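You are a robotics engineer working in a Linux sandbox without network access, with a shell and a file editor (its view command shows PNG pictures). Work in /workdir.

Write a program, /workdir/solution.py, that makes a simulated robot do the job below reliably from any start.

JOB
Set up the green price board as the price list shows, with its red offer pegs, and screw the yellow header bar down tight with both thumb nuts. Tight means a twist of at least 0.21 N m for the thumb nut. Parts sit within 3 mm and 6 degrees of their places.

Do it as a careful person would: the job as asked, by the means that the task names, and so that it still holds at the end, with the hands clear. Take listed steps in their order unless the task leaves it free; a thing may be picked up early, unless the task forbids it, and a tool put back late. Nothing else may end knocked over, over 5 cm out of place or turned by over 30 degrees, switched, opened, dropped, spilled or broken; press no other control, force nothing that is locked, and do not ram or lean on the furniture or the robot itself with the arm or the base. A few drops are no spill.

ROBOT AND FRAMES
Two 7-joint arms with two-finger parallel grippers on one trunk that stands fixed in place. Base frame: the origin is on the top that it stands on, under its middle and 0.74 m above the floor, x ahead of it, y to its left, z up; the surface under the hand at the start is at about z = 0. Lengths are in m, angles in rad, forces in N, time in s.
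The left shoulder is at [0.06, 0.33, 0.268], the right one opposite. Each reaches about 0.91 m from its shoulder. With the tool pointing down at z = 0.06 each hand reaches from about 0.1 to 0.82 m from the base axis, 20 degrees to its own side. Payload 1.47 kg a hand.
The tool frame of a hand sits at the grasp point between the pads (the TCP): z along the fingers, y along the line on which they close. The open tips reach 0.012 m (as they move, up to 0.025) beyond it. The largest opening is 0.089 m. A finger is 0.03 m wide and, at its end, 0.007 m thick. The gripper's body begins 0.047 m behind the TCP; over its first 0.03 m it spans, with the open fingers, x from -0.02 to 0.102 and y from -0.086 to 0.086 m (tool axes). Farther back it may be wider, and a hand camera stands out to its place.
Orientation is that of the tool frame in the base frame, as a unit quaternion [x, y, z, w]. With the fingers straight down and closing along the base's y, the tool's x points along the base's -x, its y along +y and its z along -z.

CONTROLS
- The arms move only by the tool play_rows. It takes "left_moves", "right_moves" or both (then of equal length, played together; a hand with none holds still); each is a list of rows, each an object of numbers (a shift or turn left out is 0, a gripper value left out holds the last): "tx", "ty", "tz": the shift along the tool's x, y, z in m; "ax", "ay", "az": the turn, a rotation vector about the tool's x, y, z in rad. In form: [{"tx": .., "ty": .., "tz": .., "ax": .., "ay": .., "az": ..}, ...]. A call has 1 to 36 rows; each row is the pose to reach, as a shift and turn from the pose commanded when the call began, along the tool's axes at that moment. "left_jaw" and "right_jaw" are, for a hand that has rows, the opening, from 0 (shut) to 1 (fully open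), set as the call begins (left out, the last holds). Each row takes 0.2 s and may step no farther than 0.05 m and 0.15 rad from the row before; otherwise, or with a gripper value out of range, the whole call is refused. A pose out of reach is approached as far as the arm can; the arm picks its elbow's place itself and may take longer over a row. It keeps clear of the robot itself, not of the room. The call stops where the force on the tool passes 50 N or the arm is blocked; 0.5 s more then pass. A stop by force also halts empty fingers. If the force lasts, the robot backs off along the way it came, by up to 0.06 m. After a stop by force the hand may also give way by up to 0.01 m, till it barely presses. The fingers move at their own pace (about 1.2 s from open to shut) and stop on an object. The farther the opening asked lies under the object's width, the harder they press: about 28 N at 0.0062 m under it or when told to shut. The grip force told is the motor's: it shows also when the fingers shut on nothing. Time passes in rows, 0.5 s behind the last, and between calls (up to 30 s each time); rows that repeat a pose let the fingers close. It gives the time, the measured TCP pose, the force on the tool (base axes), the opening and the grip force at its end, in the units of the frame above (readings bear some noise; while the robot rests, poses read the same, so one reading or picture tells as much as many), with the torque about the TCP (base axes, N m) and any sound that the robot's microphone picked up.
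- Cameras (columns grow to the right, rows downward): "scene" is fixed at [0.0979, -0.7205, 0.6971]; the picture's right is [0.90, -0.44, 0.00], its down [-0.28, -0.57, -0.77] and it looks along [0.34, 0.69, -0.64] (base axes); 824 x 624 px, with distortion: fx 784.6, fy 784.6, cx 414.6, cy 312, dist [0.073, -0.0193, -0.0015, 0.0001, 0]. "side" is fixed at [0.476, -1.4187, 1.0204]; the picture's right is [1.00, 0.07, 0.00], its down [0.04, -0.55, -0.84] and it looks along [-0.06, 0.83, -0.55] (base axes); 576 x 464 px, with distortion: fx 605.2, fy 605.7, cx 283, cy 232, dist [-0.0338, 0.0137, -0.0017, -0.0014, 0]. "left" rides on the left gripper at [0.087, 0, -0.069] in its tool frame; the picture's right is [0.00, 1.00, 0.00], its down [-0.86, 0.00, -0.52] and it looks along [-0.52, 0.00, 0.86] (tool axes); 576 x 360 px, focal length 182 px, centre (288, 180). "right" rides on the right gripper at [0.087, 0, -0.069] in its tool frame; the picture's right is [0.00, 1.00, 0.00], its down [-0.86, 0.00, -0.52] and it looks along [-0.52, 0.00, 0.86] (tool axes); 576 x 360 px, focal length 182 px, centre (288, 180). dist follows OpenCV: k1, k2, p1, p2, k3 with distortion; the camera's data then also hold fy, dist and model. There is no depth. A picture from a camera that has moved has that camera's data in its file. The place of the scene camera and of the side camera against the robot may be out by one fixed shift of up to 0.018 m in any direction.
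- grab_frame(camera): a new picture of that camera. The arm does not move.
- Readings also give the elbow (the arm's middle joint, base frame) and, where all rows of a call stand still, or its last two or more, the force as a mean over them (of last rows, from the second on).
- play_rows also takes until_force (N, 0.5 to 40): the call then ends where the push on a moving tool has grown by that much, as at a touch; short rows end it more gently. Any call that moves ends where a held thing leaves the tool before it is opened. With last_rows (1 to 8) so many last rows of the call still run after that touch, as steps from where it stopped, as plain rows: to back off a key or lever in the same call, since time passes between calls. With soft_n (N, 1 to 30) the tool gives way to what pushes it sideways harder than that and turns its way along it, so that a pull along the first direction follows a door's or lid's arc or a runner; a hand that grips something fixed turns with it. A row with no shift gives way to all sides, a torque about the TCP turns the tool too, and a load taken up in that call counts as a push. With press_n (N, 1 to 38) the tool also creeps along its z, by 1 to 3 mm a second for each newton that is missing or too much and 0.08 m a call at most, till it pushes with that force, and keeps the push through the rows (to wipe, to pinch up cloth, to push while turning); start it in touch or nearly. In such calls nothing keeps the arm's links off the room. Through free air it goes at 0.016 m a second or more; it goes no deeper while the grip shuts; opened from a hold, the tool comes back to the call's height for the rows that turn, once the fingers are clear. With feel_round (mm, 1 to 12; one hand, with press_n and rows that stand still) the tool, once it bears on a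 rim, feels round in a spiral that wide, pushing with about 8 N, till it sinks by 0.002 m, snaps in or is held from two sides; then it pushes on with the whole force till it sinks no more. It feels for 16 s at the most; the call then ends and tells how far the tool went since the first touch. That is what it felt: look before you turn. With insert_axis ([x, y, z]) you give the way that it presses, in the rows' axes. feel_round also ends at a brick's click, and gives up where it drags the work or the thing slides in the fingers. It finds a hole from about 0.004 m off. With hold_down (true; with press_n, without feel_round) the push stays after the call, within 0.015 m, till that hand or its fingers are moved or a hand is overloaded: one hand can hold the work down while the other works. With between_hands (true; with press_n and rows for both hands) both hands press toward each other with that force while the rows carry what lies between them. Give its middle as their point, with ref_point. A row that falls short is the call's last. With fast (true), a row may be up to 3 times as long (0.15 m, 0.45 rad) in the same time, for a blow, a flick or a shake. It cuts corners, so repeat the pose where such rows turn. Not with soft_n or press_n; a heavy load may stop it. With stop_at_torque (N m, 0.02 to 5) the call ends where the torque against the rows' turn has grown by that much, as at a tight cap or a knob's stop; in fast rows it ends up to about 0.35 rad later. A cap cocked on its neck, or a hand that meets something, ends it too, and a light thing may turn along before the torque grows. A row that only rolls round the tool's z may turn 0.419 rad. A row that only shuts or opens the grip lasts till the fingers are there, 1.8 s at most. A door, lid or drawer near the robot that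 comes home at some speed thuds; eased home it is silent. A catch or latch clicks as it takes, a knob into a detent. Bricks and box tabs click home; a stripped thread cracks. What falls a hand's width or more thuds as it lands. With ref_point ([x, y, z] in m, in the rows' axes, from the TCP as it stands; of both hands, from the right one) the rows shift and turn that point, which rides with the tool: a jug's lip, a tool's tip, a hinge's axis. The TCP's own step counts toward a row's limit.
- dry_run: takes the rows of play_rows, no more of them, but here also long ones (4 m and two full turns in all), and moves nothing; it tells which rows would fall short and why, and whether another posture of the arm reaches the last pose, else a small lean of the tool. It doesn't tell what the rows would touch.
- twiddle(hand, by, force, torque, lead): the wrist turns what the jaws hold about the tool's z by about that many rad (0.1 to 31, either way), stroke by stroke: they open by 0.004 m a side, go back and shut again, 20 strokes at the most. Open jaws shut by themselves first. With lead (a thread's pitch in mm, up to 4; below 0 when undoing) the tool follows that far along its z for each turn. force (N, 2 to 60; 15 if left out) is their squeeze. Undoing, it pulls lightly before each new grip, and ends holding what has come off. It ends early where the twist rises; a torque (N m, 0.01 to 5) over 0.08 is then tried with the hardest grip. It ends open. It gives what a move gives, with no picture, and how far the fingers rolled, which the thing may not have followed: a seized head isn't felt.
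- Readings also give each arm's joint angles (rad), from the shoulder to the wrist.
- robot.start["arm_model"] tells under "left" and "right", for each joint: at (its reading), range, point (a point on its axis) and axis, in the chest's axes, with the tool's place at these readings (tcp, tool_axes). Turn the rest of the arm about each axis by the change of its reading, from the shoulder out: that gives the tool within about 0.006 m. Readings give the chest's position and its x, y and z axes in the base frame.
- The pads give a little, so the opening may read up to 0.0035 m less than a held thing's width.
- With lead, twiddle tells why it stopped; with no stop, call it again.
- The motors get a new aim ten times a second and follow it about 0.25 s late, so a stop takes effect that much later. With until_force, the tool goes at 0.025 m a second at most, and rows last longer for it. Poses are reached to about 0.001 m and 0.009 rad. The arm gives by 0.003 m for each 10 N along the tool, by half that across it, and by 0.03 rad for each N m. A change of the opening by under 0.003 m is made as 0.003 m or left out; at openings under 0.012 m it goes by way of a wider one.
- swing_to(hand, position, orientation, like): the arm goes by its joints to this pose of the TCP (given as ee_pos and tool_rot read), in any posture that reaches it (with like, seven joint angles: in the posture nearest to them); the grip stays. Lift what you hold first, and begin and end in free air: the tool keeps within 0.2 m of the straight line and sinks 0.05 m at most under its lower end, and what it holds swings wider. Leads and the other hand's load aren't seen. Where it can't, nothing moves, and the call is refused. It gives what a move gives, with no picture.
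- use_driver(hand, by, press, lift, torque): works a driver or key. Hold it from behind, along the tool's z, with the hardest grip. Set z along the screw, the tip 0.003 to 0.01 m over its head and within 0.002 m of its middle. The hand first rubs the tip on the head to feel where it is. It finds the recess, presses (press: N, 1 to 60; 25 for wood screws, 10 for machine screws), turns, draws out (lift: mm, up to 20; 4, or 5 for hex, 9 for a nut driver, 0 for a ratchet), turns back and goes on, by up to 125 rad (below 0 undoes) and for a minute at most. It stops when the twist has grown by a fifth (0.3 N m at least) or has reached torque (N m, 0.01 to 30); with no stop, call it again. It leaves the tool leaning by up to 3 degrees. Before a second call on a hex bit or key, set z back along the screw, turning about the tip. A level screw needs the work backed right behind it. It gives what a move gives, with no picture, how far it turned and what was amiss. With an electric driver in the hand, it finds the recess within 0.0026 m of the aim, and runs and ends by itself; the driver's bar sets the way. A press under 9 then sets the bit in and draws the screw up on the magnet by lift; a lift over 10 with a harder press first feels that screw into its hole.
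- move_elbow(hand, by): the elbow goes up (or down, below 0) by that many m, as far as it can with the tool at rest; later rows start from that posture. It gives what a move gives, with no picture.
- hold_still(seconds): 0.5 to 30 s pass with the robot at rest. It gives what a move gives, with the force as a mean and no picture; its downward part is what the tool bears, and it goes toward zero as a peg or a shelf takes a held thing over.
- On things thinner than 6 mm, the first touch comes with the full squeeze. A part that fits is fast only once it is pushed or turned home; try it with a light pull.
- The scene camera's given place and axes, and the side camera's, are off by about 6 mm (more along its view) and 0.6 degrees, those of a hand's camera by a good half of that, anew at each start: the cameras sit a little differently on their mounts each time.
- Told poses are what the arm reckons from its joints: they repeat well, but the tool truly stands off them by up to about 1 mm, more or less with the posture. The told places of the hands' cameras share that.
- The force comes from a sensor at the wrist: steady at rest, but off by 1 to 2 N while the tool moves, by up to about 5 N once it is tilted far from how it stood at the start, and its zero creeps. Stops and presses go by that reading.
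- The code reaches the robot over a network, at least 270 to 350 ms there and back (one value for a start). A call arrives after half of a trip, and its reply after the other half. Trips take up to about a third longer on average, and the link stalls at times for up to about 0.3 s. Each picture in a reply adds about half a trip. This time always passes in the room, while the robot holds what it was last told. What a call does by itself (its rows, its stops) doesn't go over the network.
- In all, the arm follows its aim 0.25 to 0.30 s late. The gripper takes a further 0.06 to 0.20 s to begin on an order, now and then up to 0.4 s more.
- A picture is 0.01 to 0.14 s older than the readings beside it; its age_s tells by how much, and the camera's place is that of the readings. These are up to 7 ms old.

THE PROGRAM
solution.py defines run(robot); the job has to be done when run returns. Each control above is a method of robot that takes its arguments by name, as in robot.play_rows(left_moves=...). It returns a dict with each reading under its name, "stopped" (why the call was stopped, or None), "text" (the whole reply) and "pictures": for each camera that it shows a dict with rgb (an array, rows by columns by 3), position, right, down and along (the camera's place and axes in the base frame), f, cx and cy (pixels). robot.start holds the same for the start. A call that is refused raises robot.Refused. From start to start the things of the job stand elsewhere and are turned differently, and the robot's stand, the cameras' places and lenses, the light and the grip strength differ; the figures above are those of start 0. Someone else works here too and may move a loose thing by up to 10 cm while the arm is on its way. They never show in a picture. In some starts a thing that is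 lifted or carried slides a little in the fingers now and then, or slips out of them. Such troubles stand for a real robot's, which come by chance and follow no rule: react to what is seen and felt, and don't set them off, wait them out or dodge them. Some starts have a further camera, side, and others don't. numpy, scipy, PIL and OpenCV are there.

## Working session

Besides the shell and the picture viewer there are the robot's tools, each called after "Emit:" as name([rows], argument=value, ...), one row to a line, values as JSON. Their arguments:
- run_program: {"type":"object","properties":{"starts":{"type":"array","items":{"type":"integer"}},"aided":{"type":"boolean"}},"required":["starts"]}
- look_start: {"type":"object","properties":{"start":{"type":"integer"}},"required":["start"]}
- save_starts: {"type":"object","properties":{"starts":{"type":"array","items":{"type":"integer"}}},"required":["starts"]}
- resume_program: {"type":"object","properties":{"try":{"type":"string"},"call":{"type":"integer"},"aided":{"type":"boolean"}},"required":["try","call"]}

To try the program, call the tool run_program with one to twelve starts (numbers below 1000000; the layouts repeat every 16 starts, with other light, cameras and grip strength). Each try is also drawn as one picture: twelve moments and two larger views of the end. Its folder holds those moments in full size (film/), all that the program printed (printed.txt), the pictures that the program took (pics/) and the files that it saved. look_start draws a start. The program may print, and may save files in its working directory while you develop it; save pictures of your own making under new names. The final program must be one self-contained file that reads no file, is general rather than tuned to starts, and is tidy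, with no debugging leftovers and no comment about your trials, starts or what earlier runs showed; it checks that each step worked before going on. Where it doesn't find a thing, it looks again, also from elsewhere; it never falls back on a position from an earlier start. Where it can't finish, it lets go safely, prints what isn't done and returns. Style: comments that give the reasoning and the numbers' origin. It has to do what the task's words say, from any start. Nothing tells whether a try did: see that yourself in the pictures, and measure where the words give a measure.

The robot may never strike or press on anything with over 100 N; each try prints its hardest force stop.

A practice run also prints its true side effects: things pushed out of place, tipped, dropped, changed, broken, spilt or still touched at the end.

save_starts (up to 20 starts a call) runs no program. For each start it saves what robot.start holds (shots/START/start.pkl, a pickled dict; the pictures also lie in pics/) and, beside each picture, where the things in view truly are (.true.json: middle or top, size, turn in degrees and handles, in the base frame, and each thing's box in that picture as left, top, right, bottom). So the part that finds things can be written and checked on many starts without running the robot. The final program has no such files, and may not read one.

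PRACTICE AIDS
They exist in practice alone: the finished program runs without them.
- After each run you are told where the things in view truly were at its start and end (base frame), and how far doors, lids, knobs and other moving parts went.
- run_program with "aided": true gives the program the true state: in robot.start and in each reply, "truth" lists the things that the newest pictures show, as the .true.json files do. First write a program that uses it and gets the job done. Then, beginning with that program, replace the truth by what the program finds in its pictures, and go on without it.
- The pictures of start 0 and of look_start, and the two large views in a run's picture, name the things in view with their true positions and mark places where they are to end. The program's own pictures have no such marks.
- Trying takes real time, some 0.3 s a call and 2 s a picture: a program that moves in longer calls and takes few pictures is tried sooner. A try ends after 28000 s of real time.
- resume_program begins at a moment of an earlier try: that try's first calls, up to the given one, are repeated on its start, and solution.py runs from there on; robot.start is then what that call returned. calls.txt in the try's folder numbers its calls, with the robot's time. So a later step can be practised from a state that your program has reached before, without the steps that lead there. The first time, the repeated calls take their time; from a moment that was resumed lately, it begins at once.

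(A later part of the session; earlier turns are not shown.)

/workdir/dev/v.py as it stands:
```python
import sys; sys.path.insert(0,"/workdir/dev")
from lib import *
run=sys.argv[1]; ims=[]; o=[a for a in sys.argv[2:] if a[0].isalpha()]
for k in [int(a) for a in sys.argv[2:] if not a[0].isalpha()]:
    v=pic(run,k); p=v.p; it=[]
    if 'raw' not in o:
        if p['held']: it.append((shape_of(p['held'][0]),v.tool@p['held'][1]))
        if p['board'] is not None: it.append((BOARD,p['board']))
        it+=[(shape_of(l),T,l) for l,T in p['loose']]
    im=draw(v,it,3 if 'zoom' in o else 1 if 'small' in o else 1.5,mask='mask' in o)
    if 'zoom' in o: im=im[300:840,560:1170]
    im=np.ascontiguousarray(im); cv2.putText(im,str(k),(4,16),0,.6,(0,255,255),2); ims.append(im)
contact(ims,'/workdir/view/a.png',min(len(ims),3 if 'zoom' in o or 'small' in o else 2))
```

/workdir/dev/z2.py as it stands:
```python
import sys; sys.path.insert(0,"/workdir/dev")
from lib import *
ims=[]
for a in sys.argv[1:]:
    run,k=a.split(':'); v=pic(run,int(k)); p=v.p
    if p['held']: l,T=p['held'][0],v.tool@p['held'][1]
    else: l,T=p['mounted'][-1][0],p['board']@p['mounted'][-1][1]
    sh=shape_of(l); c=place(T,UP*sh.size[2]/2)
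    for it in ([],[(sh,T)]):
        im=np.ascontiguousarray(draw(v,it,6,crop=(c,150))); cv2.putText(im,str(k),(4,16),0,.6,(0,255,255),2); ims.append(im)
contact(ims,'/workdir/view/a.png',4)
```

```bash
cd /workdir; python dev/v.py 027_start50 61 62 63 64; ls runs/027_start50; cat shots/2/pics/*.true.json 2>/dev/null | head -5; ls shots/2 shots/2/pics
```

```text
calls.txt
film
film.png
log.txt
pics
pics.pkl
printed.txt
solution.py
{"time_s": 0.0, "things": [{"name": "price board", "centre": [0.402, 0.013, 0.023], "size": [0.2, 0.218, 0.045], "yaw": -171.0, "tilt": 0, "foot_top_z": [0.0, 0.045], "box": [85, 47, 249, 178]}, {"name": "pine name block", "centre": [0.328, -0.175, 0.016], "size": [0.056, 0.03, 0.032], "yaw": -87.0, "tilt": 0, "foot_top_z": [0.0, 0.032], "box": [23, 68, 80, 92]}, {"name": "number one block", "centre": [0.424, 0.258, 0.016], "size": [0.026, 0.03, 0.032], "yaw": -72.0, "tilt": 0, "foot_top_z": [0.0, 0.032], "box": [298, 124, 317, 147]}, {"name": "number two block", "centre": [0.162, 0.218, 0.016], "size": [0.026, 0.03, 0.032], "yaw": -99.0, "tilt": 0, "foot_top_z": [0.0, 0.032]}, {"name": "number zero block", "centre": [0.454, 0.172, 0.016], "size": [0.026, 0.03, 0.032], "yaw": -99.0, "tilt": 0, "foot_top_z": [0.0, 0.032], "box": [256, 140, 272, 161]}, {"name": "offer peg", "centre": [0.241, -0.006, 0.012], "size": [0.019, 0.019, 0.024], "yaw": 75.0, "tilt": 0, "foot_top_z": [0.0, 0.024], "box": [115, 0, 139, 19]}, {"name": "softener name block", "centre": [0.42, -0.168, 0.016], "size": [0.056, 0.03, 0.032], "yaw": -126.0, "tilt": 0, "foot_top_z": [0.0, 0.032], "box": [59, 117, 109, 151]}, {"name": "number one block", "centre": [0.251, 0.114, 0.016], "size": [0.026, 0.03, 0.032], "yaw": -81.0, "tilt": 0, "foot_top_z": [0.0, 0.032], "box": [199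, 0, 228, 34]}, {"name": "number seven block", "centre": [0.221, 0.054, 0.016], "size": [0.026, 0.03, 0.032], "yaw": -119.0, "tilt": 0, "foot_top_z": [0.0, 0.032], "box": [160, 0, 179, 10]}, {"name": "number five block", "centre": [0.501, 0.237, 0.016], "size": [0.026, 0.03, 0.032], "yaw": -97.0, "tilt": 0, "foot_top_z": [0.0, 0.032], "box": [289, 161, 303, 181]}, {"name": "drink mix name block", "centre": [0.199, -0.072, 0.016], "size": [0.056, 0.03, 0.032], "yaw": -51.0, "tilt": 0, "foot_top_z": [0.0, 0.032]}, {"name": "number three block", "centre": [0.336, 0.355, 0.016], "size": [0.026, 0.03, 0.032], "yaw": -78.0, "tilt": 0, "foot_top_z": [0.0, 0.032], "box": [358, 70, 380, 95]}, {"name": "number four block", "centre": [0.326, 0.178, 0.016], "size": [0.026, 0.03, 0.032], "yaw": -96.0, "tilt": 0, "foot_top_z": [0.0, 0.032], "box": [252, 65, 271, 88]}, {"name": "number nine block", "centre": [0.281, 0.239, 0.016], "size": [0.026, 0.03, 0.032], "yaw": -114.0, "tilt": 0, "foot_top_z": [0.0, 0.032], "box": [288, 26, 312, 58]}, {"name": "offer peg", "centre": [0.303, -0.261, 0.012], "size": [0.019, 0.019, 0.024], "yaw": -156.0, "tilt": 0, "foot_top_z": [0.0, 0.024]}, {"name": "header bar", "centre": [0.616, -0.277, 0.006], "size": [0.196, 0.03, 0.012], "yaw": -8.0, "tilt": 0, "foot_top_z": [0.0, 0.012], "box": [64, 175, 97, 220]}]}{"time_s": 0.0, "things": [{"name": "price board", "centre": [0.402, 0.013, 0.023], "size": [0.2, 0.218, 0.045], "yaw": -171.0, "tilt": 0, "foot_top_z": [0.0, 0.045], "box": [305, 9, 464, 162]}, {"name": "pine name block", "centre": [0.328, -0.175, 0.016], "size": [0.056, 0.03, 0.032], "yaw": -87.0, "tilt": 0, "foot_top_z": [0.0, 0.032], "box": [241, 33, 282, 61]}, {"name": "number one block", "centre": [0.424, 0.258, 0.016], "size": [0.026, 0.03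, 0.032], "yaw": -72.0, "tilt": 0, "foot_top_z": [0.0, 0.032], "box": [493, 102, 527, 127]}, {"name": "number two block", "centre": [0.162, 0.218, 0.016], "size": [0.026, 0.03, 0.032], "yaw": -99.0, "tilt": 0, "foot_top_z": [0.0, 0.032]}, {"name": "number zero block", "centre": [0.454, 0.172, 0.016], "size": [0.026, 0.03, 0.032], "yaw": -99.0, "tilt": 0, "foot_top_z": [0.0, 0.032], "box": [438, 120, 468, 143]}, {"name": "offer peg", "centre": [0.241, -0.006, 0.012], "size": [0.019, 0.019, 0.024], "yaw": 75.0, "tilt": 0, "foot_top_z": [0.0, 0.024]}, {"name": "softener name block", "centre": [0.42, -0.168, 0.016], "size": [0.056, 0.03, 0.032], "yaw": -126.0, "tilt": 0, "foot_top_z": [0.0, 0.032], "box": [250, 93, 288, 130]}, {"name": "number one block", "centre": [0.251, 0.114, 0.016], "size": [0.026, 0.03, 0.032], "yaw": -81.0, "tilt": 0, "foot_top_z": [0.0, 0.032]}, {"name": "number seven block", "centre": [0.221, 0.054, 0.016], "size": [0.026, 0.03, 0.032], "yaw": -119.0, "tilt": 0, "foot_top_z": [0.0, 0.032]}, {"name": "number five block", "centre": [0.501, 0.237, 0.016], "size": [0.026, 0.03, 0.032], "yaw": -97.0, "tilt": 0, "foot_top_z": [0.0, 0.032], "box": [460, 144, 489, 166]}, {"name": "drink mix name block", "centre": [0.199, -0.072, 0.016], "size": [0.056, 0.03, 0.032], "yaw": -51.0, "tilt": 0, "foot_top_z": [0.0, 0.032]}, {"name": "number three block", "centre": [0.336, 0.355, 0.016], "size": [0.026, 0.03, 0.032], "yaw": -78.0, "tilt": 0, "foot_top_z": [0.0, 0.032]}, {"name": "number four block", "centre": [0.326, 0.178, 0.016], "size": [0.026, 0.03, 0.032], "yaw": -96.0, "tilt": 0, "foot_top_z": [0.0, 0.032], "box": [476, 31, 517, 59]}, {"name": "number nine block", "centre": [0.281, 0.239, 0.016], "size": [0.026, 0.03, 0.032], "yaw": -114.0, "tilt": 0, "foot_top_z":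 [0.0, 0.032], "box": [535, 0, 576, 25]}, {"name": "offer peg", "centre": [0.303, -0.261, 0.012], "size": [0.019, 0.019, 0.024], "yaw": -156.0, "tilt": 0, "foot_top_z": [0.0, 0.024], "box": [192, 16, 210, 35]}, {"name": "header bar", "centre": [0.616, -0.277, 0.006], "size": [0.196, 0.03, 0.012], "yaw": -8.0, "tilt": 0, "foot_top_z": [0.0, 0.012], "box": [219, 158, 236, 229]}]}{"time_s": 0.0, "things": [{"name": "price board", "centre": [0.402, 0.013, 0.023], "size": [0.2, 0.218, 0.045], "yaw": -171.0, "tilt": 0, "foot_top_z": [0.0, 0.045], "box": [368, 264, 519, 381]}, {"name": "pine name block", "centre": [0.328, -0.175, 0.016], "size": [0.056, 0.03, 0.032], "yaw": -87.0, "tilt": 0, "foot_top_z": [0.0, 0.032], "box": [345, 380, 377, 429]}, {"name": "number one block", "centre": [0.424, 0.258, 0.016], "size": [0.026, 0.03, 0.032], "yaw": -72.0, "tilt": 0, "foot_top_z": [0.0, 0.032], "box": [476, 209, 495, 233]}, {"name": "number two block", "centre": [0.162, 0.218, 0.016], "size": [0.026, 0.03, 0.032], "yaw": -99.0, "tilt": 0, "foot_top_z": [0.0, 0.032], "box": [315, 205, 338, 229]}, {"name": "number zero block", "centre": [0.454, 0.172, 0.016], "size": [0.026, 0.03, 0.032], "yaw": -99.0, "tilt": 0, "foot_top_z": [0.0, 0.032], "box": [484, 243, 507, 268]}, {"name": "offer peg", "centre": [0.241, -0.006, 0.012], "size": [0.019, 0.019, 0.024], "yaw": 75.0, "tilt": 0, "foot_top_z": [0.0, 0.024], "box": [326, 299, 340, 318]}, {"name": "softener name block", "centre": [0.42, -0.168, 0.016], "size": [0.056, 0.03, 0.032], "yaw": -126.0, "tilt": 0, "foot_top_z": [0.0, 0.032], "box": [409, 391, 459, 437]}, {"name": "number one block", "centre": [0.251, 0.114, 0.016], "size": [0.026, 0.03, 0.032], "yaw": -81.0, "tilt": 0, "foot_top_z": [0.0, 0.032], "box": [350, 246, 372, 272]},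 {"name": "number seven block", "centre": [0.221, 0.054, 0.016], "size": [0.026, 0.03, 0.032], "yaw": -119.0, "tilt": 0, "foot_top_z": [0.0, 0.032], "box": [318, 270, 345, 295]}, {"name": "number five block", "centre": [0.501, 0.237, 0.016], "size": [0.026, 0.03, 0.032], "yaw": -97.0, "tilt": 0, "foot_top_z": [0.0, 0.032], "box": [517, 224, 540, 248]}, {"name": "drink mix name block", "centre": [0.199, -0.072, 0.016], "size": [0.056, 0.03, 0.032], "yaw": -51.0, "tilt": 0, "foot_top_z": [0.0, 0.032], "box": [273, 310, 308, 357]}, {"name": "number three block", "centre": [0.336, 0.355, 0.016], "size": [0.026, 0.03, 0.032], "yaw": -78.0, "tilt": 0, "foot_top_z": [0.0, 0.032], "box": [433, 178, 450, 196]}, {"name": "number four block", "centre": [0.326, 0.178, 0.016], "size": [0.026, 0.03, 0.032], "yaw": -96.0, "tilt": 0, "foot_top_z": [0.0, 0.032], "box": [405, 231, 427, 255]}, {"name": "number nine block", "centre": [0.281, 0.239, 0.016], "size": [0.026, 0.03, 0.032], "yaw": -114.0, "tilt": 0, "foot_top_z": [0.0, 0.032], "box": [386, 209, 409, 231]}, {"name": "offer peg", "centre": [0.303, -0.261, 0.012], "size": [0.019, 0.019, 0.024], "yaw": -156.0, "tilt": 0, "foot_top_z": [0.0, 0.024], "box": [313, 444, 330, 466]}, {"name": "header bar", "centre": [0.616, -0.277, 0.006], "size": [0.196, 0.03, 0.012], "yaw": -8.0, "tilt": 0, "foot_top_z": [0.0, 0.012], "box": [500, 480, 688, 564]}]}{"time_s": 0.0, "things": [{"name": "price board", "centre": [0.402, 0.013, 0.023], "size": [0.2, 0.218, 0.045], "yaw": -171.0, "tilt": 0, "foot_top_z": [0.0, 0.045], "box": [229, 127, 353, 240]}, {"name": "pine name block", "centre": [0.328, -0.175, 0.016], "size": [0.056, 0.03, 0.032], "yaw": -87.0, "tilt": 0, "foot_top_z": [0.0, 0.032], "box": [361, 230, 395, 255]}, {"name": "number one block",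 "centre": [0.424, 0.258, 0.016], "size": [0.026, 0.03, 0.032], "yaw": -72.0, "tilt": 0, "foot_top_z": [0.0, 0.032], "box": [167, 129, 183, 149]}, {"name": "number two block", "centre": [0.162, 0.218, 0.016], "size": [0.026, 0.03, 0.032], "yaw": -99.0, "tilt": 0, "foot_top_z": [0.0, 0.032], "box": [141, 259, 163, 283]}, {"name": "number zero block", "centre": [0.454, 0.172, 0.016], "size": [0.026, 0.03, 0.032], "yaw": -99.0, "tilt": 0, "foot_top_z": [0.0, 0.032], "box": [212, 124, 231, 148]}, {"name": "offer peg", "centre": [0.241, -0.006, 0.012], "size": [0.019, 0.019, 0.024], "yaw": 75.0, "tilt": 0, "foot_top_z": [0.0, 0.024], "box": [274, 257, 284, 269]}, {"name": "softener name block", "centre": [0.42, -0.168, 0.016], "size": [0.056, 0.03, 0.032], "yaw": -126.0, "tilt": 0, "foot_top_z": [0.0, 0.032], "box": [370, 179, 403, 214]}, {"name": "number one block", "centre": [0.251, 0.114, 0.016], "size": [0.026, 0.03, 0.032], "yaw": -81.0, "tilt": 0, "foot_top_z": [0.0, 0.032], "box": [210, 230, 228, 251]}, {"name": "number seven block", "centre": [0.221, 0.054, 0.016], "size": [0.026, 0.03, 0.032], "yaw": -119.0, "tilt": 0, "foot_top_z": [0.0, 0.032], "box": [235, 253, 255, 276]}, {"name": "number five block", "centre": [0.501, 0.237, 0.016], "size": [0.026, 0.03, 0.032], "yaw": -97.0, "tilt": 0, "foot_top_z": [0.0, 0.032], "box": [188, 97, 206, 119]}, {"name": "drink mix name block", "centre": [0.199, -0.072, 0.016], "size": [0.056, 0.03, 0.032], "yaw": -51.0, "tilt": 0, "foot_top_z": [0.0, 0.032], "box": [290, 280, 325, 308]}, {"name": "number three block", "centre": [0.336, 0.355, 0.016], "size": [0.026, 0.03, 0.032], "yaw": -78.0, "tilt": 0, "foot_top_z": [0.0, 0.032], "box": [105, 157, 123, 178]}, {"name": "number four block", "centre": [0.326, 0.178, 0.016], "size":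 [0.026, 0.03, 0.032], "yaw": -96.0, "tilt": 0, "foot_top_z": [0.0, 0.032], "box": [190, 184, 209, 207]}, {"name": "number nine block", "centre": [0.281, 0.239, 0.016], "size": [0.026, 0.03, 0.032], "yaw": -114.0, "tilt": 0, "foot_top_z": [0.0, 0.032], "box": [151, 197, 173, 221]}, {"name": "offer peg", "centre": [0.303, -0.261, 0.012], "size": [0.019, 0.019, 0.024], "yaw": -156.0, "tilt": 0, "foot_top_z": [0.0, 0.024], "box": [413, 262, 425, 274]}, {"name": "header bar", "centre": [0.616, -0.277, 0.006], "size": [0.196, 0.03, 0.012], "yaw": -8.0, "tilt": 0, "foot_top_z": [0.0, 0.012], "box": [436, 131, 465, 168]}]}shots/2:
pics
start.pkl

shots/2/pics:
000_left.json
000_left.png
000_left.true.json
000_right.json
000_right.png
000_right.true.json
000_scene.json
000_scene.png
000_scene.true.json
000_side.json
000_side.png
000_side.true.json
```

View /workdir/view/a.png

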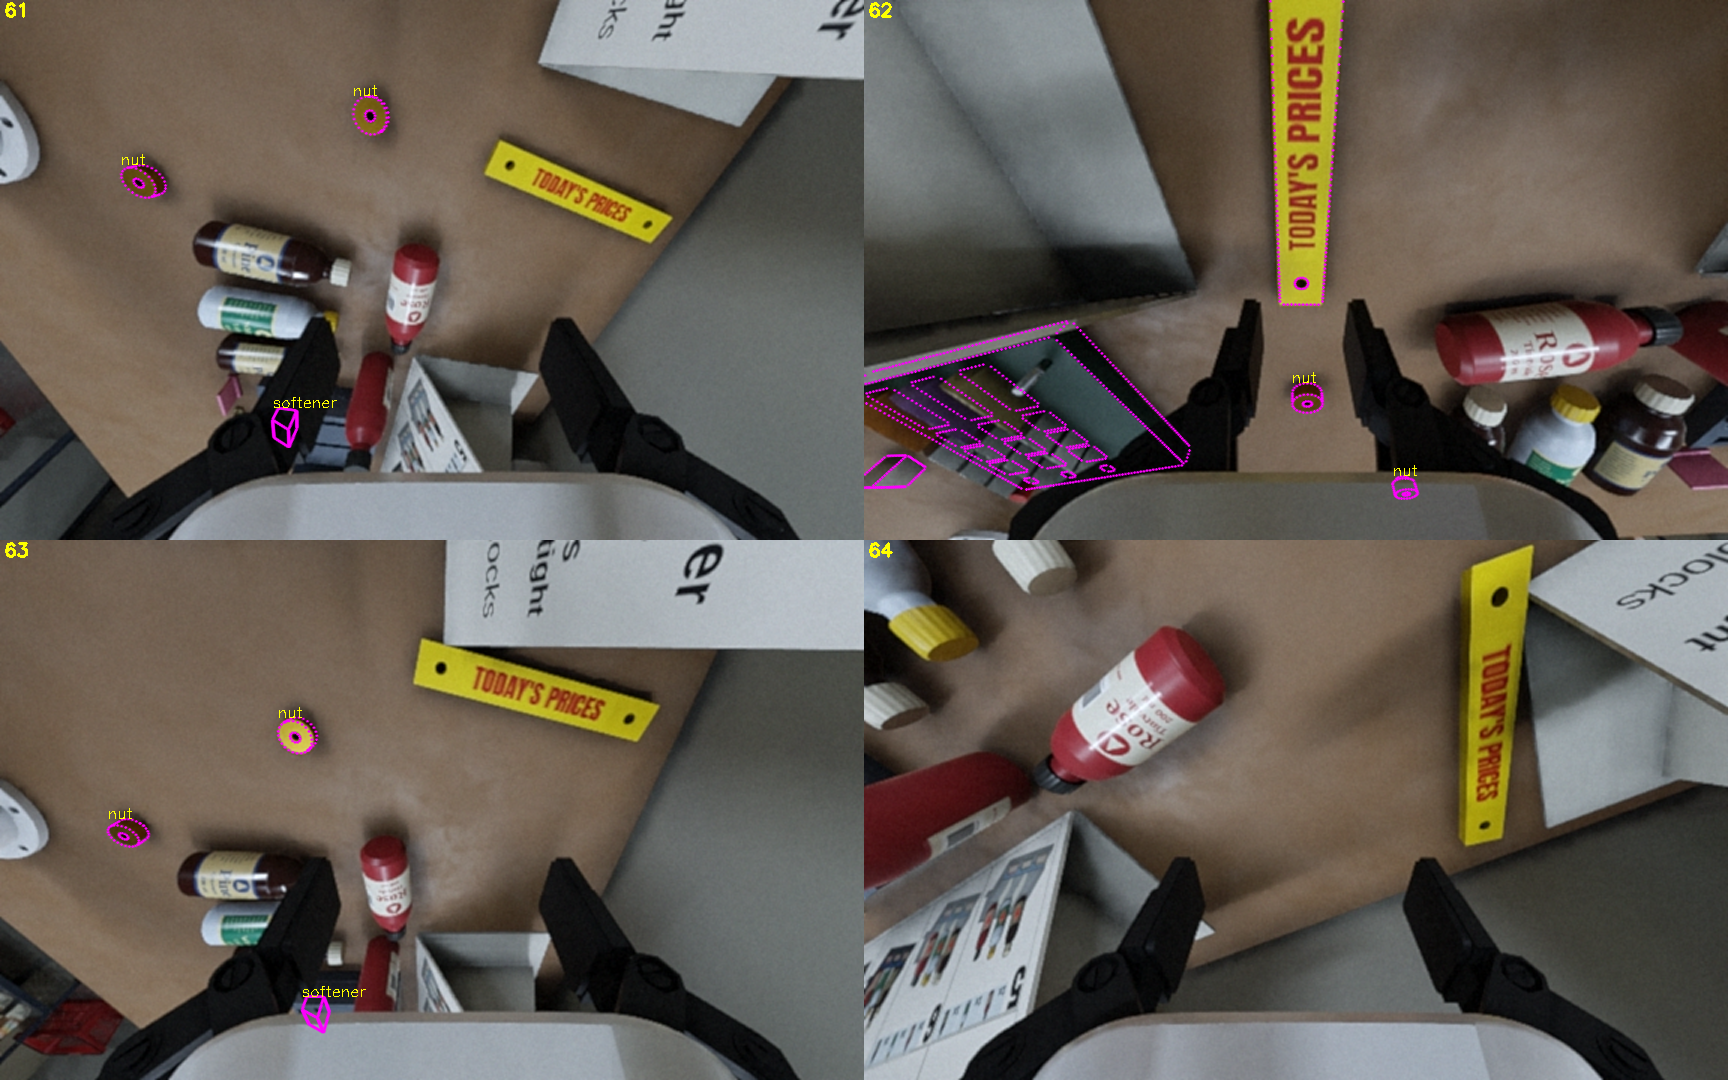

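```bash
cd /workdir; grep -v -e '^  check' -e '  grip ' -e '  stroke' -e 'in hand' -e ' board \[' -e '  press' runs/027_start48/log.txt | cut -c1-230
```

```text
#0#1#2#3#4#5#6#7#8#9calibrate right 4 [386.9, 26.6, 0.0, 82.9] 0.98 [-0.5 -2.3 -4.2] [-1.5  8.5 -6.2]
#10#11#12#13calibrate left 4 [387.1, 27.5, -0.0, 82.8] 0.98 [-1.   3.  -2.4] [-0.8 -2.3  0.1]
list p120ps175d349p [527.3, 16.4, 1.5, -89.1] ['0', '1', '1', '2', '3', '4', '5', '6', '7', '8', '9', 'bar', 'drink mix', 'nut', 'peg', 'peg', 'pine', 'softener'] []
plan 7 left [173.8, 42.3, -0.0, -88.5] grip [0.0, 0.0, 35.0, 180.0] -1.00 to [19.0, -30.0, 11.0, -0.0] 4.1 t 139.9 
#14  close look True [-1.0, -0.6, 0.0, -0.1]
plan 1 left [232.8, 96.5, -0.0, -74.9] grip [0.0, 0.0, 35.0, 180.0] -1.00 to [-12.0, -30.0, 11.0, -0.0] 1.9 t 204.4 
#16  close look True [0.3, -0.9, 0.0, 0.4]
plan 5 left [482.4, 273.0, 0.0, -76.9] grip [0.0, 0.0, 35.0, -0.0] -1.00 to [50.0, -30.0, 11.0, -0.0] 2.1 t 239.2 
#18  close look True [-0.1, -1.9, -0.0, -0.3]
plan 1 left [382.0, 246.2, -0.0, -82.5] grip [0.0, 0.0, 35.0, -0.0] -1.00 to [-12.0, 22.0, 11.0, -0.0] 3.7 t 275.3 
#20  close look True [0.7, 0.6, 0.0, 0.2]
plan pine left [317.0, -145.8, -0.0, -85.2] grip [0.0, 0.0, 35.0, 180.0] -1.00 to [-62.0, 22.0, 11.0, -0.0] 5.8 t 314.5 
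#22  close look True [-1.1, -0.4, 0.0, -0.3]
plan 3 left [327.7, 339.5, 0.0, -61.0] grip [0.0, 0.0, 35.0, -0.0] -1.00 to [-12.0, -82.0, 11.0, -0.0] 7.8 t 348.4 
#24  close look True [0.1, 0.2, 0.0, -0.3]
plan 4 left [383.0, 195.3, 0.0, -61.9] grip [0.0, 0.0, 35.0, 180.0] -1.00 to [19.0, -82.0, 11.0, -0.0] 9.3 t 388.7 
#26  close look True [-0.6, -0.3, 0.0, 0.1]
plan drink mix left [176.0, -25.4, 0.0, -119.5] grip [0.0, 0.0, 35.0, 180.0] -1.00 to [-62.0, -82.0, 11.0, -0.0] 13.0 t 420.4 
#28  close look True [-0.7, 0.2, 0.0, 0.4]
  stopped stopped in row 8 (left hand): the held thing left the tool; the commanded pose is now the measured one
TROUBLE Slipped the drink mix slipped out of the fingers [248.3, -50.0, 101.5, 119.0]
#29#30#31#32#33#34hunt drink mix [248.3 -50.    0. ] 6 0.78 [225.6, -45.3, 0.0, -78.4] [-0.  0.  1.]
plan drink mix left [226.5, -44.8, 0.0, -78.1] grip [0.0, 0.0, 35.0, 180.0] -1.00 to [-62.0, -82.0, 11.0, -0.0] 4.0 t 483.0 
#35  close look True [-0.1, -1.2, 0.0, -0.0]
  SLID
plan softener left [405.5, -197.6, 0.0, -96.0] grip [0.0, 0.0, 35.0, 180.0] -1.00 to [-62.0, -30.0, 11.0, -0.0] 17.4 t 529.8 
#37  close look True [-0.1, -0.4, 0.0, 0.2]
plan 2 left [274.0, 319.5, 0.0, -66.9] grip [0.0, 5.4, 33.2, -90.0] -0.97 to [224.0, 2.0, 0.0, -135.0] 1.5 t 566.2 SHIFT 1.0>1.0
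#39  close look True [0.4, 0.1, 0.0, 0.1]
  set down [0.9, -0.5, -0.5, -0.2]
plan 2 left [224.0, 2.0, 0.0, -135.0] grip [0.0, 0.0, 35.0, -0.0] -1.00 to [19.0, 22.0, 11.0, -0.0] 2.0 t 607.3 
#40  close look True [-0.3, 1.0, 0.0, -0.3]
plan 9 left [176.9, 229.4, -0.0, -103.1] grip [0.0, 5.4, 33.2, -90.0] -0.97 to [224.0, 2.0, 0.0, -135.0] 1.5 t 637.4 SHIFT 1.0>1.0
#42  close look True [0.4, -0.1, 0.0, 0.1]
  set down [-0.3, -0.1, 0.1, -0.2]
plan 9 left [224.0, 2.0, 0.0, -135.0] grip [0.0, 0.0, 35.0, -0.0] -1.00 to [50.0, -82.0, 11.0, -0.0] 11.8 t 670.8 
#43  close look True [0.3, 1.3, 0.0, -0.4]
  stopped stopped in row 5 (left hand): the held thing left the tool; the commanded pose is now the measured one
TROUBLE Slipped the 9 slipped out of the fingers [224.8, 0.1, 100.3, -135.7]
#44#45#46#47#48hunt 9 [224.8   0.2   0. ] 5 0.92 [222.6, -1.9, 0.0, -136.5] [-0.  0.  1.]
plan 9 right [222.5, -2.4, -0.0, -136.6] grip [0.0, 0.0, 35.0, -0.0] -1.00 to [50.0, -82.0, 11.0, -0.0] 11.8 t 731.9 
#49  close look True [-0.8, -0.4, 0.0, 0.3]
plan 0 right [489.9, 172.6, 0.0, -80.1] grip [-0.0, -10.5, 31.1, 90.0] -0.87 to [224.0, 2.0, 0.0, 135.0] 7.6 t 778.3 SHIFT 1.0>1.0
#51  close look True [1.2, 1.6, -0.0, 1.1]
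  set down [0.2, -0.6, -0.3, 0.1]
plan 0 right [224.0, 2.0, 0.0, 135.0] grip [0.0, 0.0, 35.0, 180.0] -1.00 to [50.0, 22.0, 11.0, -0.0] 1.7 t 821.9 
#52  close look True [0.0, -1.0, -0.0, 0.4]
plan peg right [352.3, -216.3, -0.0, -0.0] grip [0.0, 0.0, 34.6, -150.0] -1.00 to [83.0, 22.0, 11.0, -30.0] 1.7 t 873.7 
#58  close look True [0.2, 0.8, -0.0, -0.0]
  SLID
TROUBLE Trouble the fingers do not fit at the place of the peg [375.2, 111.7, 104.6, -97.1]
  set down [0.4, 0.9, 1.9, 0.1]
plan peg left [224.0, 2.0, 0.0, -0.0] grip [0.0, 0.0, 34.6, 120.0] -1.00 to [83.0, 22.0, 11.0, -120.0] 2.8 t 694.9 
#60  close look True [-4.4, -7.8, -0.0, 0.0]
plan peg left [219.6, -5.8, -0.0, 0.0] grip [0.0, 0.0, 34.6, 120.0] -1.00 to [83.0, 22.0, 11.0, -120.0] 1.8 t 940.6 
#61  close look True [0.5, 0.1, -0.0, -0.0]
plan peg right [667.3, -252.2, -0.0, -0.0] grip [0.0, 0.0, 34.6, 150.0] -1.00 to [83.0, -82.0, 11.0, 30.0] 15.5 t 930.4 
  stopped stopped in row 11 (right hand): the force on the tool passed its limit at 50 N (the readings are from after the stop); the commanded pose is now the m
TROUBLE Trouble the right arm did not get through [654.3, -278.3, 110.9, 145.0]
plan peg right [667.3, -252.2, -0.0, -0.0] grip [0.0, 0.0, 34.6, -30.0] -1.00 to [83.0, -82.0, 11.0, -150.0] 16.0 t 998.1 
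#63  close look True [-2.0, -0.8, 0.0, 0.0]
TROUBLE Trouble the fingers do not fit round the peg [667.8, -251.9, 99.8, -30.0]
plan peg right [665.2, -253.0, 0.0, 0.0] grip [0.0, 0.0, 34.6, 180.0] -1.00 to [83.0, -82.0, 11.0, -0.0] 16.7 t 1031.9 
  stopped stopped in row 10 (right hand): the force on the tool passed its limit at 50 N (the readings are from after the stop); the commanded pose is now the m
TROUBLE Trouble the right arm did not get through [641.0, -294.4, 118.0, 170.0]
plan peg right [665.2, -253.0, 0.0, 0.0] grip [0.0, 0.0, 34.6, 120.0] -1.00 to [83.0, -82.0, 11.0, 60.0] 19.4 t 1051.8 
#64  close look True [0.4, -0.3, -0.0, 0.0]
TROUBLE Trouble the fingers do not fit round the peg [665.5, -254.0, 99.3, 119.9]
plan peg right [665.7, -253.4, -0.0, 0.0] grip [0.0, 0.0, 34.6, -150.0] -1.00 to [83.0, -82.0, 11.0, -30.0] 12.2 t 1076.0 
  stopped stopped in row 16 (right hand): the force on the tool passed its limit at 50 N (the readings are from after the stop); the commanded pose is now the m
TROUBLE Trouble the right arm did not get through [650.7, -254.6, 101.5, -149.9]
plan peg right [665.7, -253.4, -0.0, 0.0] grip [0.0, 0.0, 34.6, 60.0] -1.00 to [83.0, -82.0, 11.0, 120.0] 12.3 t 1099.1 
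#65  close look True [-0.4, 0.1, 0.0, 0.0]
plan bar right [472.9, -203.2, 0.0, -96.7] grip [0.0, 0.0, 28.0, 180.0] -1.00 to [0.0, 87.0, 18.0, -0.0] 11.1 t 1168.9 
#72  close look True [1.2, 0.3, -0.0, -0.0]
plan nut right [286.0, -298.8, -0.0, -0.0] grip [0.0, 0.0, 29.9, -150.0] -1.00 to [-80.0, 87.0, 37.5, -60.0] 1.0 t 1226.0 
#79  close look True [0.5, 0.4, 0.0, -0.0]
TROUBLE BoardTrouble the board is not where it was [290.4, -41.8, 99.8, -126.9]
  set down [0.8, 0.4, 0.3, -0.2]
plan nut left [224.0, 2.0, 0.0, -0.0] grip [0.0, 0.0, 29.9, 120.0] -1.00 to [80.0, 87.0, 37.5, -60.0] 0.9 t 1307.3 
#85  close look True [-0.2, 0.0, 0.0, -0.0]
  stopped stopped in row 2 (left hand): the torque grew by the amount asked; the commanded pose is now the measured one
  tight [0.29, 0.33] [311.2, 117.6, 60.8, -66.9]
plan nut left [84.5, -153.7, -0.0, 0.0] grip [4.2, 2.4, 30.3, -150.0] -0.97 to [224.0, 2.0, 0.0, -75.0] 2.8 t 1498.0 SHIFT 1.0>1.0
#88  close look True [0.9, -0.1, -0.0, -0.0]
  set down [0.7, -1.0, -0.2, 0.1]
plan nut left [224.0, 2.0, 0.0, -0.0] grip [0.0, 0.0, 29.9, 120.0] -1.00 to [-80.0, 87.0, 37.5, -90.0] 1.0 t 1531.8 
#89  close look True [0.2, -0.1, 0.0, 0.0]
  stopped stopped in row 2 (left hand): the torque grew by the amount asked; the commanded pose is now the measured one
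  tight [0.31] [290.4, -40.2, 60.5, -94.2]
real 1635 cpu 219
```

```bash
cd /workdir; sed -n '/plan peg/,$p' runs/027_start51/log.txt | grep -v -e '^  check' | cut -c1-230 | head -70
```

```text
plan peg left [412.9, -199.7, 0.0, 0.0] grip [0.0, 0.0, 34.6, 150.0] -1.00 to [83.0, -82.0, 11.0, 30.0] 1.6 t 606.3 
#47  close look True [-0.1, -0.1, -0.0, -0.0]
  grip 0.0189 [-0.3, 0.2, -0.2, -0.1]
#48  board [0.2, 0.7, 0.0, 0.0] 0.95 215
  in hand [-0.6 -0.7 -0. ] 0.0 0.53 | [ 9.9 -0.5  5.8] 0.2 0.64 | [3.4 0.2 6.9] -9.3 0.77 |
  SLID
TROUBLE Trouble the fingers do not fit at the place of the peg [193.7, -82.0, 104.6, 101.7]
  set down [-0.2, 0.8, 1.8, -0.1]
plan peg left [416.0, 14.0, 0.0, -0.0] grip [0.0, 0.0, 34.6, 120.0] -1.00 to [83.0, 22.0, 11.0, 60.0] 2.7 t 657.7 
#49  close look True [-7.9, 6.0, -0.0, 0.0]
plan peg left [408.1, 20.0, -0.0, 0.0] grip [0.0, 0.0, 34.6, 120.0] -1.00 to [83.0, 22.0, 11.0, 60.0] 1.7 t 668.4 
#50  close look True [-0.0, -0.0, -0.0, 0.0]
  grip 0.0189 [0.5, 0.0, -0.2, 0.3]
#51  board [-0.3, -0.6, 0.0, -0.2] 1.00 199
  in hand [-0.8  0.3 -0. ] -0.0 0.57 | [8.5 0.4 6.5] 0.1 0.70 | [-12.    0.5   3.6] -40.1 0.84 |
  SLID
TROUBLE Trouble the fingers do not fit at the place of the peg [295.5, -62.6, 104.7, 101.4]
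  set down [-0.2, -0.0, 1.9, 0.2]
plan peg right [416.0, 14.0, 0.0, -0.0] grip [0.0, 0.0, 34.6, -120.0] -1.00 to [83.0, -82.0, 11.0, 120.0] 2.8 t 115.1 
#52  close look True [-7.5, 6.5, -0.0, 0.0]
plan peg right [408.5, 20.5, -0.0, 0.0] grip [0.0, 0.0, 34.6, -120.0] -1.00 to [83.0, -82.0, 11.0, 120.0] 1.8 t 723.0 
#53  close look True [0.3, 0.1, -0.0, -0.0]
  grip 0.0189 [-0.1, -0.1, -0.4, 0.3]
#54  board [0.4, -2.0, -0.0, 0.6] 0.96 144
  in hand [-0.6 -0.4  0. ] 0.0 0.61 | [ 3.4 -0.2  9.4] -0.4 0.62 | [-2.2 -0.3 -7.3] -37.8 0.79 |
  SWUNG
TROUBLE Trouble the fingers do not fit at the place of the peg [193.3, -82.7, 106.0, -78.9]
#55#56#57  dry run left hand would fall short: row 14, 15, 16, 17, 18, 19, 20 (row 14: the arm would meet the other arm; short by 0.011 m and 0.279 rad; no clear posture reaches the last pose from here; it does with the tool turne
  dry run left hand would fall short: row 14, 15, 16, 17, 18, 19, 20 (row 14: the arm would meet the other arm; short by 0.006 m and 0.14 rad; no clear posture reaches the last pose from here; it does with the tool turned by [-0.4
  dry run left hand would fall short: row 15, 16, 17, 18, 19, 20 (row 15: the arm would meet the other arm; short by 0.012 m and 0.262 rad; no clear posture reaches the last pose from here; it does with the tool turned by [-0.454,
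  dry run left hand would fall short: row 18, 19, 20 (row 18: the arm would meet the other arm; short by 0.004 m and 0.087 rad; no clear posture reaches the last pose from here; it does with the tool turned by [-0.454, 0.262, 0.0]
  dry run left hand would fall short: row 20 (row 20: the arm would meet the other arm; short by 0.053 m and 0.0 rad; no clear posture reaches the last pose from here; it does with the tool turned by [-0.454, 0.262, 0.0] rad about
  no route left [146.9, 0.4, 129.8, -150.1] [146.9, -155.5, 220.0, -30.0]
  dry run left hand would fall short: row 7, 8 (row 7: the arm would meet the other arm; short by 0.016 m and 0.087 rad; no clear posture reaches the last pose from here; it does with the tool turned by [-0.454, 0.262, 0.0] rad ab
  dry run left hand would fall short: row 9, 10 (row 9: the arm would meet the other arm; short by 0.018 m and 0.122 rad; no clear posture reaches the last pose from here; it does with the tool turned by [-0.454, 0.262, 0.0] rad a
  dry run left hand would fall short: row 7, 8, 9 (row 7: the arm would meet the other arm; short by 0.026 m and 0.14 rad; no clear posture reaches the last pose from here; it does with the tool turned by [-0.454, 0.262, 0.0] rad 
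  dry run left hand would fall short: row 8, 9, 10, 11 (row 8: the arm would meet the other arm; short by 0.004 m and 0.017 rad; no clear posture reaches the last pose from here; it does with the tool turned by [-0.454, 0.262, 0.0
  dry run left hand would fall short: row 10, 11, 12 (row 10: the arm would meet the other arm; short by 0.004 m and 0.017 rad; no clear posture reaches the last pose from here; it does with the tool turned by [-0.454, 0.262, 0.0]
  no route left [146.9, 0.4, 129.8, -150.1] [146.9, -155.5, 220.0, 150.0]
  dry run left hand would fall short: row 17, 18, 19, 20 (row 17: the arm would meet the other arm; short by 0.013 m and 0.209 rad; no clear posture reaches the last pose from here; it does with the tool turned by [-0.454, 0.262, 
  dry run left hand would fall short: row 17, 18, 19, 20 (row 17: the arm would meet the other arm; short by 0.01 m and 0.175 rad; no clear posture reaches the last pose from here; it does with the tool turned by [-0.454, 0.262, 0
  dry run left hand would fall short: row 17, 18, 19, 20 (row 17: the arm would meet the other arm; short by 0.003 m and 0.035 rad; no clear posture reaches the last pose from here; it does with the tool turned by [-0.454, 0.262, 
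  dry run left hand would fall short: row 17, 18, 19, 20 (row 17: the arm would meet the other arm; short by 0.007 m and 0.105 rad; no clear posture reaches the last pose from here; it does with the tool turned by [-0.454, 0.262, 
  dry run left hand would fall short: row 18, 19, 20 (row 18: the arm would meet the other arm; short by 0.025 m and 0.0 rad; no clear posture reaches the last pose from here; it does with the tool turned by [-0.454, 0.262, 0.0] r
  no route left [146.9, 0.4, 129.8, -150.1] [146.9, -155.5, 220.0, 60.0]
#58hunt peg [191.9 -77.6   0. ] 4 0.67 [193.2, -84.2, 43.3, -58.8] [-0.1 -0.  -1. ]
#59#60#61  dry run left hand would fall short: row 19, 20 (row 19: the arm would meet the other arm; short by 0.007 m and 0.105 rad; no clear posture reaches the last pose from here; it does with the tool turned by [-0.227, -0.122
  dry run left hand would fall short: row 19, 20 (row 19: the arm would meet the other arm; short by 0.008 m and 0.14 rad; no clear posture reaches the last pose from here; it does with the tool turned by [-0.227, -0.122, 0.0] rad
  dry run left hand would fall short: row 19, 20 (row 19: the arm would meet the other arm; short by 0.033 m and 0.0 rad; no clear posture reaches the last pose from here; it does with the tool turned by [-0.227, -0.122, 0.0] rad 
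  dry run left hand would fall short: row 19, 20 (row 19: the arm would meet the other arm; short by 0.005 m and 0.07 rad; no clear posture reaches the last pose from here; it does with the tool turned by [-0.227, -0.122, 0.0] rad
  dry run left hand would fall short: row 19, 20 (row 19: the arm would meet the other arm; short by 0.016 m and 0.244 rad; no clear posture reaches the last pose from here; it does with the tool turned by [-0.227, -0.122, 0.0] ra
  no route left [148.4, -6.6, 129.9, -149.9] [238.5, -162.7, 170.0, 30.0]
#62hunt peg [193.5 -84.7   0. ] 8 0.66 [193.3, -84.1, 43.2, -76.8] [-0.1 -0.  -1. ]
plan peg left [193.3, -84.1, 43.2, -76.8] grip [-15.4, 8.9, -6.7, 150.0] 0.87 to [416.0, 14.0, 9.3, -90.0] 27.1 t 821.3 SHIFT -1.0>0.0
#63  close look True [-0.1, 0.7, 0.0, 0.0]
  grip 0.0189 [0.3, 0.2, -0.3, -0.4]
  set down [1.9, -0.0, -0.8, 0.1]
plan peg left [239.5, -258.7, 0.0, 0.0] grip [0.0, 4.9, 38.4, 90.0] -0.97 to [404.0, 62.0, 0.0, 45.0] 1.1 t 868.5 SHIFT 1.0>1.0
#64  close look True [-0.3, -0.3, 0.0, 0.0]
  grip 0.0189 [-0.1, -0.6, 0.3, 0.0]
  set down [1.3, 0.3, 0.6, -0.1]
plan peg left [404.0, 62.0, 0.0, -0.0] grip [0.0, 0.0, 34.6, 150.0] -1.00 to [83.0, 22.0, 11.0, -150.0] 2.4 t 904.9 
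#65  close look True [0.5, -1.6, -0.0, 0.0]
  grip 0.0189 [-0.6, 0.4, -0.0, 0.1]
#66  board [-0.2, 2.2, 0.0, -0.5] 0.97 112
  in hand [-1.3  0.5  0. ] 0.0 0.78 | [-1.9  0.5  0.6] 0.6 0.79 | [-3.1  0.4 -1.8] -17.2 0.80 |
  press [-0.5, 0.1, 0.2, 0.1] [ 2.3 -0.9 -4.9]
plan peg left [417.7, 13.3, 9.3, -88.9] grip [-22.0, 0.0, 28.1, 180.0] -0.50 to [404.0, 74.0, 0.0, -45.0] 5.6 t 933.8 SHIFT -0.0>1.0
#67  close look True [0.0, -0.0, 0.0, 0.0]
  grip 0.0189 [0.2, 0.7, -0.0, -0.1]
```

```bash
cd /workdir; python dev/z2.py 027_start51:48 027_start51:51 027_start51:54 027_start51:66 027_start48:59 027_start50:47; grep -n -B3 'do not fit at' runs/027_start52/log.txt | cut -c1-200; cat src/30_view.py
```

```text
100-#48  board [-0.1, -0.2, -0.0, -0.1] 0.98 213
101-  in hand [-1.3  0.6  0. ] 0.0 0.55 | [8.  0.5 4.6] -0.1 0.68 | [-6.7  0.6 -1.3] -38.3 0.86 |
102-  SWUNG
103:TROUBLE Trouble the fingers do not fit at the place of the peg [228.7, -85.9, 104.1, 91.1]


# --------------------------------------------------------------------------------------
# Pictures, and fitting shapes to their edges
# --------------------------------------------------------------------------------------

class View:
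    """A picture from a hand camera."""

    def __init__(self, picture, tool, opening, mount):
        self.rgb = picture["rgb"].astype(np.float32)
        self.grey = self.rgb @ np.float32([0.35, 0.5, 0.15])
        self.focal, self.centre = picture["f"], np.array([picture["cx"], picture["cy"]]) - 0.5
        # Hues that run from about -1 to 1 whatever the brightness.
        r, g, b = np.moveaxis(cv2.GaussianBlur(self.rgb, (0, 0), 0.8), 2, 0)
        self.green = np.clip(((g - r) / (g + r + 12) - 0.05) / 0.06, -1, 1)
        self.red, self.yellow = (r - np.maximum(g, b)) / (r + 20), (np.minimum(r, g) - b) / (g + 20)
        self.tint = np.log(np.dstack([r + 6, g + 6]) / np.dstack([g + 6, b + 6]))
        self.tool, self.opening, self.blurs = tool, opening, {}
        self.seat(mount)

    def seat(self, mount):
        """Put the camera at its pose on the tool, and mark the pixels that the hand itself covers."""
        self.camera = self.tool @ mount
        self.eye = self.camera[:3, 3]
        self.hand = np.zeros(self.grey.shape, np.uint8)
        body = ((-0.034, 0.034), (-0.055, 0.055), (-0.048, -0.062))
        for ranges in finger_boxes(self.opening) + [body]:
            self.paint(self.hand, place(self.tool, box_corners(*ranges)))
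        self.hand = cv2.dilate(self.hand, np.ones((7, 7), np.uint8))

    def project(self, points):
        seen = place(inv(self.camera), points)
        uv = seen[..., :2] / np.maximum(seen[..., 2:], 1e-4) * self.focal + self.centre
        return np.clip(uv, -3e4, 3e4).astype(np.float32)

    def paint(self, mask, corners, value=1):
        """Fill in the picture of a convex body, cut off where it runs behind the camera."""
        depth = place(inv(self.camera), corners)[:, 2] - 0.015
        points = list(corners[depth > 0])
        for i, j in zip(*np.nonzero((depth[:, None] > 0) & (depth[None] < 0))):
            points.append(corners[i] + (corners[j] - corners[i]) * depth[i] / (depth[i] - depth[j]))
        if points:
            cv2.fillConvexPoly(mask, cv2.convexHull(self.project(points).round().astype(np.int32)), value)

    def open_pixels(self, boxes=()):
        """1 where neither the hand nor one of the boxes is in the way."""
        mask = 1 - self.hand
        for box in boxes:
            self.paint(mask, hull_of(box, 2 * MM), 0)
        return cv2.copyMakeBorder(mask[3:-3, 3:-3], 3, 3, 3, 3, cv2.BORDER_CONSTANT, value=0)

    def sample(self, image, points, how=cv2.INTER_LINEAR):
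        return pixels(image, self.project(points), how)

    def smooth(self, cell, point):
        """The grey picture, blurred to suit samples that lie a cell apart near the point."""
        sigma = max(0.25, round(1.6 * cell * self.focal / length(point - self.eye)) / 4)
        if sigma not in self.blurs:
            self.blurs[sigma] = cv2.GaussianBlur(self.grey, (0, 0), sigma)
        return self.blurs[sigma]


def pixels(image, uv, how=cv2.INTER_LINEAR):
    """Values of an image at any array of places; 0 outside of it."""
    count = uv.size // 2
    sheet = np.zeros((count // 1024 + 1, 1024, 2), np.float32)
    sheet.reshape(-1, 2)[:count] = uv.reshape(-1, 2)
    values = cv2.remap(image, sheet, None, how)
    return values.reshape(-1, *image.shape[2:])[:count].reshape(uv.shape[:-1] + image.shape[2:])


def nearest_edges(view, image, points, along, reach):
    """For points on a shape's edges: the best colour step within reach (px) across each edge."""
    uv = view.project(points)
    tangent = unit(view.project(points + MM * along) - uv)
    normal = tangent[:, ::-1] * (1, -1)
    offsets = np.arange(-reach - 1, reach + 1.01, 0.25)
    spots = uv[:, None] + normal[:, None] * offsets[:, None]
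    profile = sum(pixels(image, spots + shift * tangent[:, None], cv2.INTER_CUBIC) for shift in (-1, 0, 1)) / 3
    step = length(profile[:, 4:] - profile[:, :-4])
    before, here, after, offsets = step[:, :-2], step[:, 1:-1], step[:, 2:], offsets[3:-3]
    merit = np.where((here >= before) & (here > after), here * np.exp(-0.5 * (offsets / reach) ** 2), 0)
    best = np.arange(len(uv)), merit.argmax(1)
    between = (before - after)[best] / np.minimum((before - 2 * here + after)[best], -1e-6)
    shift = offsets[best[1]] + 0.125 * np.clip(between, -1, 1)
    return uv + normal * shift[:, None], normal, np.where(merit[best] > 0, here[best], 0)


Fit = namedtuple("Fit", "pose support count correction")

# How far a fit may be expected to move: shifts (m) and turns (rad) along the base's axes.
ON_TABLE = (0.01, 0.01, 1e-6, 1e-6, 1e-6, 0.1)
ANY_WAY = (0.005,) * 3 + (0.15,) * 3
FIXED = (1e-6,) * 6


def fit(views, masks, shape, pose, freedom, reaches, mount=FIXED, axes=np.eye(3)):
    """Move a shape, and the camera on its mount if that is set free, onto the pictures' edges.

    The search narrows through the reaches (px); while they are wide it goes by the
    silhouette alone, which is hard to mistake. support is the share of edges found in place.
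    """
    basis = block_diag(*[pose[:3, :3].T @ axes] * 2, np.eye(6))
    stiffness = basis / np.r_[freedom, mount] ** 2 @ basis.T
    moved, correction = np.zeros(12), np.eye(4)
    cameras = [view.camera for view in views]
    for reach in reaches:
        found, count = [], 0
        for view, mask, camera in zip(views, masks, cameras):
            view.camera = camera @ correction
            eye = place(inv(pose), view.camera[:3, 3])
            use = shape.showing(eye, reach > 4) & (view.sample(mask, place(pose, shape.points), 0) > 0)
            if use.any():
                points = shape.points[use]
                image = 50 * view.green[..., None] if shape is BOARD and reach > 4 else view.rgb
                uv, normal, strength = nearest_edges(view, image, place(pose, points),
                                                     shape.along[use] @ pose[:3, :3].T, reach)
                # Grain makes steps of about 3 grey levels.
                good = strength > 4
                found.append((view, camera, points[good], uv[good], normal[good]))
                count += use.sum()
            view.camera = camera
        if count < 8:
            return Fit(pose, 0.0, count, correction)
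        for _ in range(3):
            misses, rates = [], []
            for view, camera, points, uv, normal in found:
                to_camera = inv(camera @ correction) @ pose
                seen = place(to_camera, points)
                slope = seen[:, :2] / seen[:, 2:]
                misses.append(((uv - slope * view.focal - view.centre) * normal).sum(1))
                pull = np.c_[normal, -(slope * normal).sum(1)] * view.focal / seen[:, 2:]
                own = pull @ to_camera[:3, :3]
                rates.append(np.hstack([own, np.cross(points, own), -pull, -np.cross(seen, pull)]))
            miss, rate = np.concatenate(misses), np.vstack(rates)
            spread = max(0.4, reach / 3)
            weight = 1 / (spread ** 2 + miss ** 2)
            step = np.linalg.solve((rate.T * weight) @ rate + stiffness, (rate.T * weight) @ miss - stiffness @ moved)
            moved += step
            pose = pose @ frame(step[:3], step[3:6])
            correction = correction @ frame(step[6:9], step[9:])
    return Fit(pose, (np.abs(miss) < 0.7).sum() / count, count, correction)


# --------------------------------------------------------------------------------------
# Finding the price list and the board, the two green things
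# --------------------------------------------------------------------------------------

def search_green(views, masks, points, weights, ranges, steps):
    """The x, y and yaw at which the points with a weight above 0 fall on green and the others don't."""
    maps = [view.green * mask for view, mask in zip(views, masks)]
    steps = np.array(steps)
    for _ in range(4):
        trials = grid(*[np.arange(low, high, step) for (low, high), step in zip(ranges, steps)])
        scores = np.zeros(trials.shape[:3])
        for k, yaw in enumerate(trials[0, 0, :, 2]):
            spots = (trials[:, :, k] * (1, 1, 0))[:, :, None] + place(flat(0, 0, 0, yaw), points)
            scores[:, :, k] = sum(view.sample(green, spots, 0) for view, green in zip(views, maps)) @ weights
        x, y, yaw = best = trials[np.unravel_index(scores.argmax(), scores.shape)]
        ranges, steps = np.c_[best - 2 * steps, best + 2.1 * steps], steps / 2
    return flat(x, y, 0, yaw), scores.max()


def within(corners, points):
    return ((points >= corners.min(0)) & (points <= corners.max(0)))[:, :2].all(1)


def find_sheet(views, board):
    """The price list's sheet, anywhere on the table in front and facing the robot; or None."""
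    points = box_corners(np.linspace(-200, 100, 18), np.linspace(20, 280, 14), [0.0])
    green = within(LIST_PANEL, points) & ~np.any([within(tile, points) for tile in LIST_TILES + [LIST_HEADER]], 0)
    weights = np.where(green, 1 / green.sum(), -1 / (~green).sum())
    masks = [view.open_pixels([Thing("board", BOARD, board).box()]) for view in views]
    foot, score = search_green(views, masks, place(LEAN, points * MM), weights,
                               [(0.3, 0.8), (-0.4, 0.45), (-2.2, -0.9)], (0.014, 0.014, 0.1))
    return foot @ LEAN if score > 1 else None


def fit_sheet(views, rough):
    """The tiles lie 4 mm apart, so a fit that starts that far off takes one edge for the next."""
    masks = [view.open_pixels() for view in views]
    fits = [fit(views, masks, SHEET, rough @ frame((x * MM, 0, 0)), (0.01, 0.01, 0.002, 0.005, 0.005, 0.05),
                (4, 4, 3, 2, 1.2))
            for x in (-5, 0, 5)]
    return max(fits, key=lambda each: each.support).pose


def find_board(views):
    """The board's place, up to a half turn; or None."""
    corners = oblong(0, 0, 18, 200, 218)
    points, weights = [], []
    # Points at several distances inside and outside of the outline guide wide and fine steps alike.
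    for a, b in zip(corners, np.roll(corners, -1, 0)):
        for t, inward in zip(np.linspace(0.05, 0.95, 20), itertools.cycle((2, -16, 8, -4, 25, -2, 16, -8, 4, -25))):
            points.append(a + t * (b - a) + inward * unit(np.cross(UP, b - a)))
            weights.append(np.sign(inward) / 40)
    pose, score = search_green(views, [view.open_pixels() for view in views], np.array(points) * MM,
                               weights, [(0.1, 0.65), (-0.4, 0.45), (0, np.pi)], (0.014, 0.014, 0.13))
    return pose if score > 1 else None


def fit_board(views, rough, blockers, mount=FIXED):
    """Of the ways round that the board may lie, the one whose pockets match."""
    masks = [view.open_pixels(blockers) for view in views]
    fits = [fit(views, masks, BOARD, rough @ flat(0, 0, 0, turn), ON_TABLE, (14, 8, 5, 3, 2, 1.2), mount)
            for turn in (0, np.pi)]
    return max(fits, key=lambda each: each.support)
```

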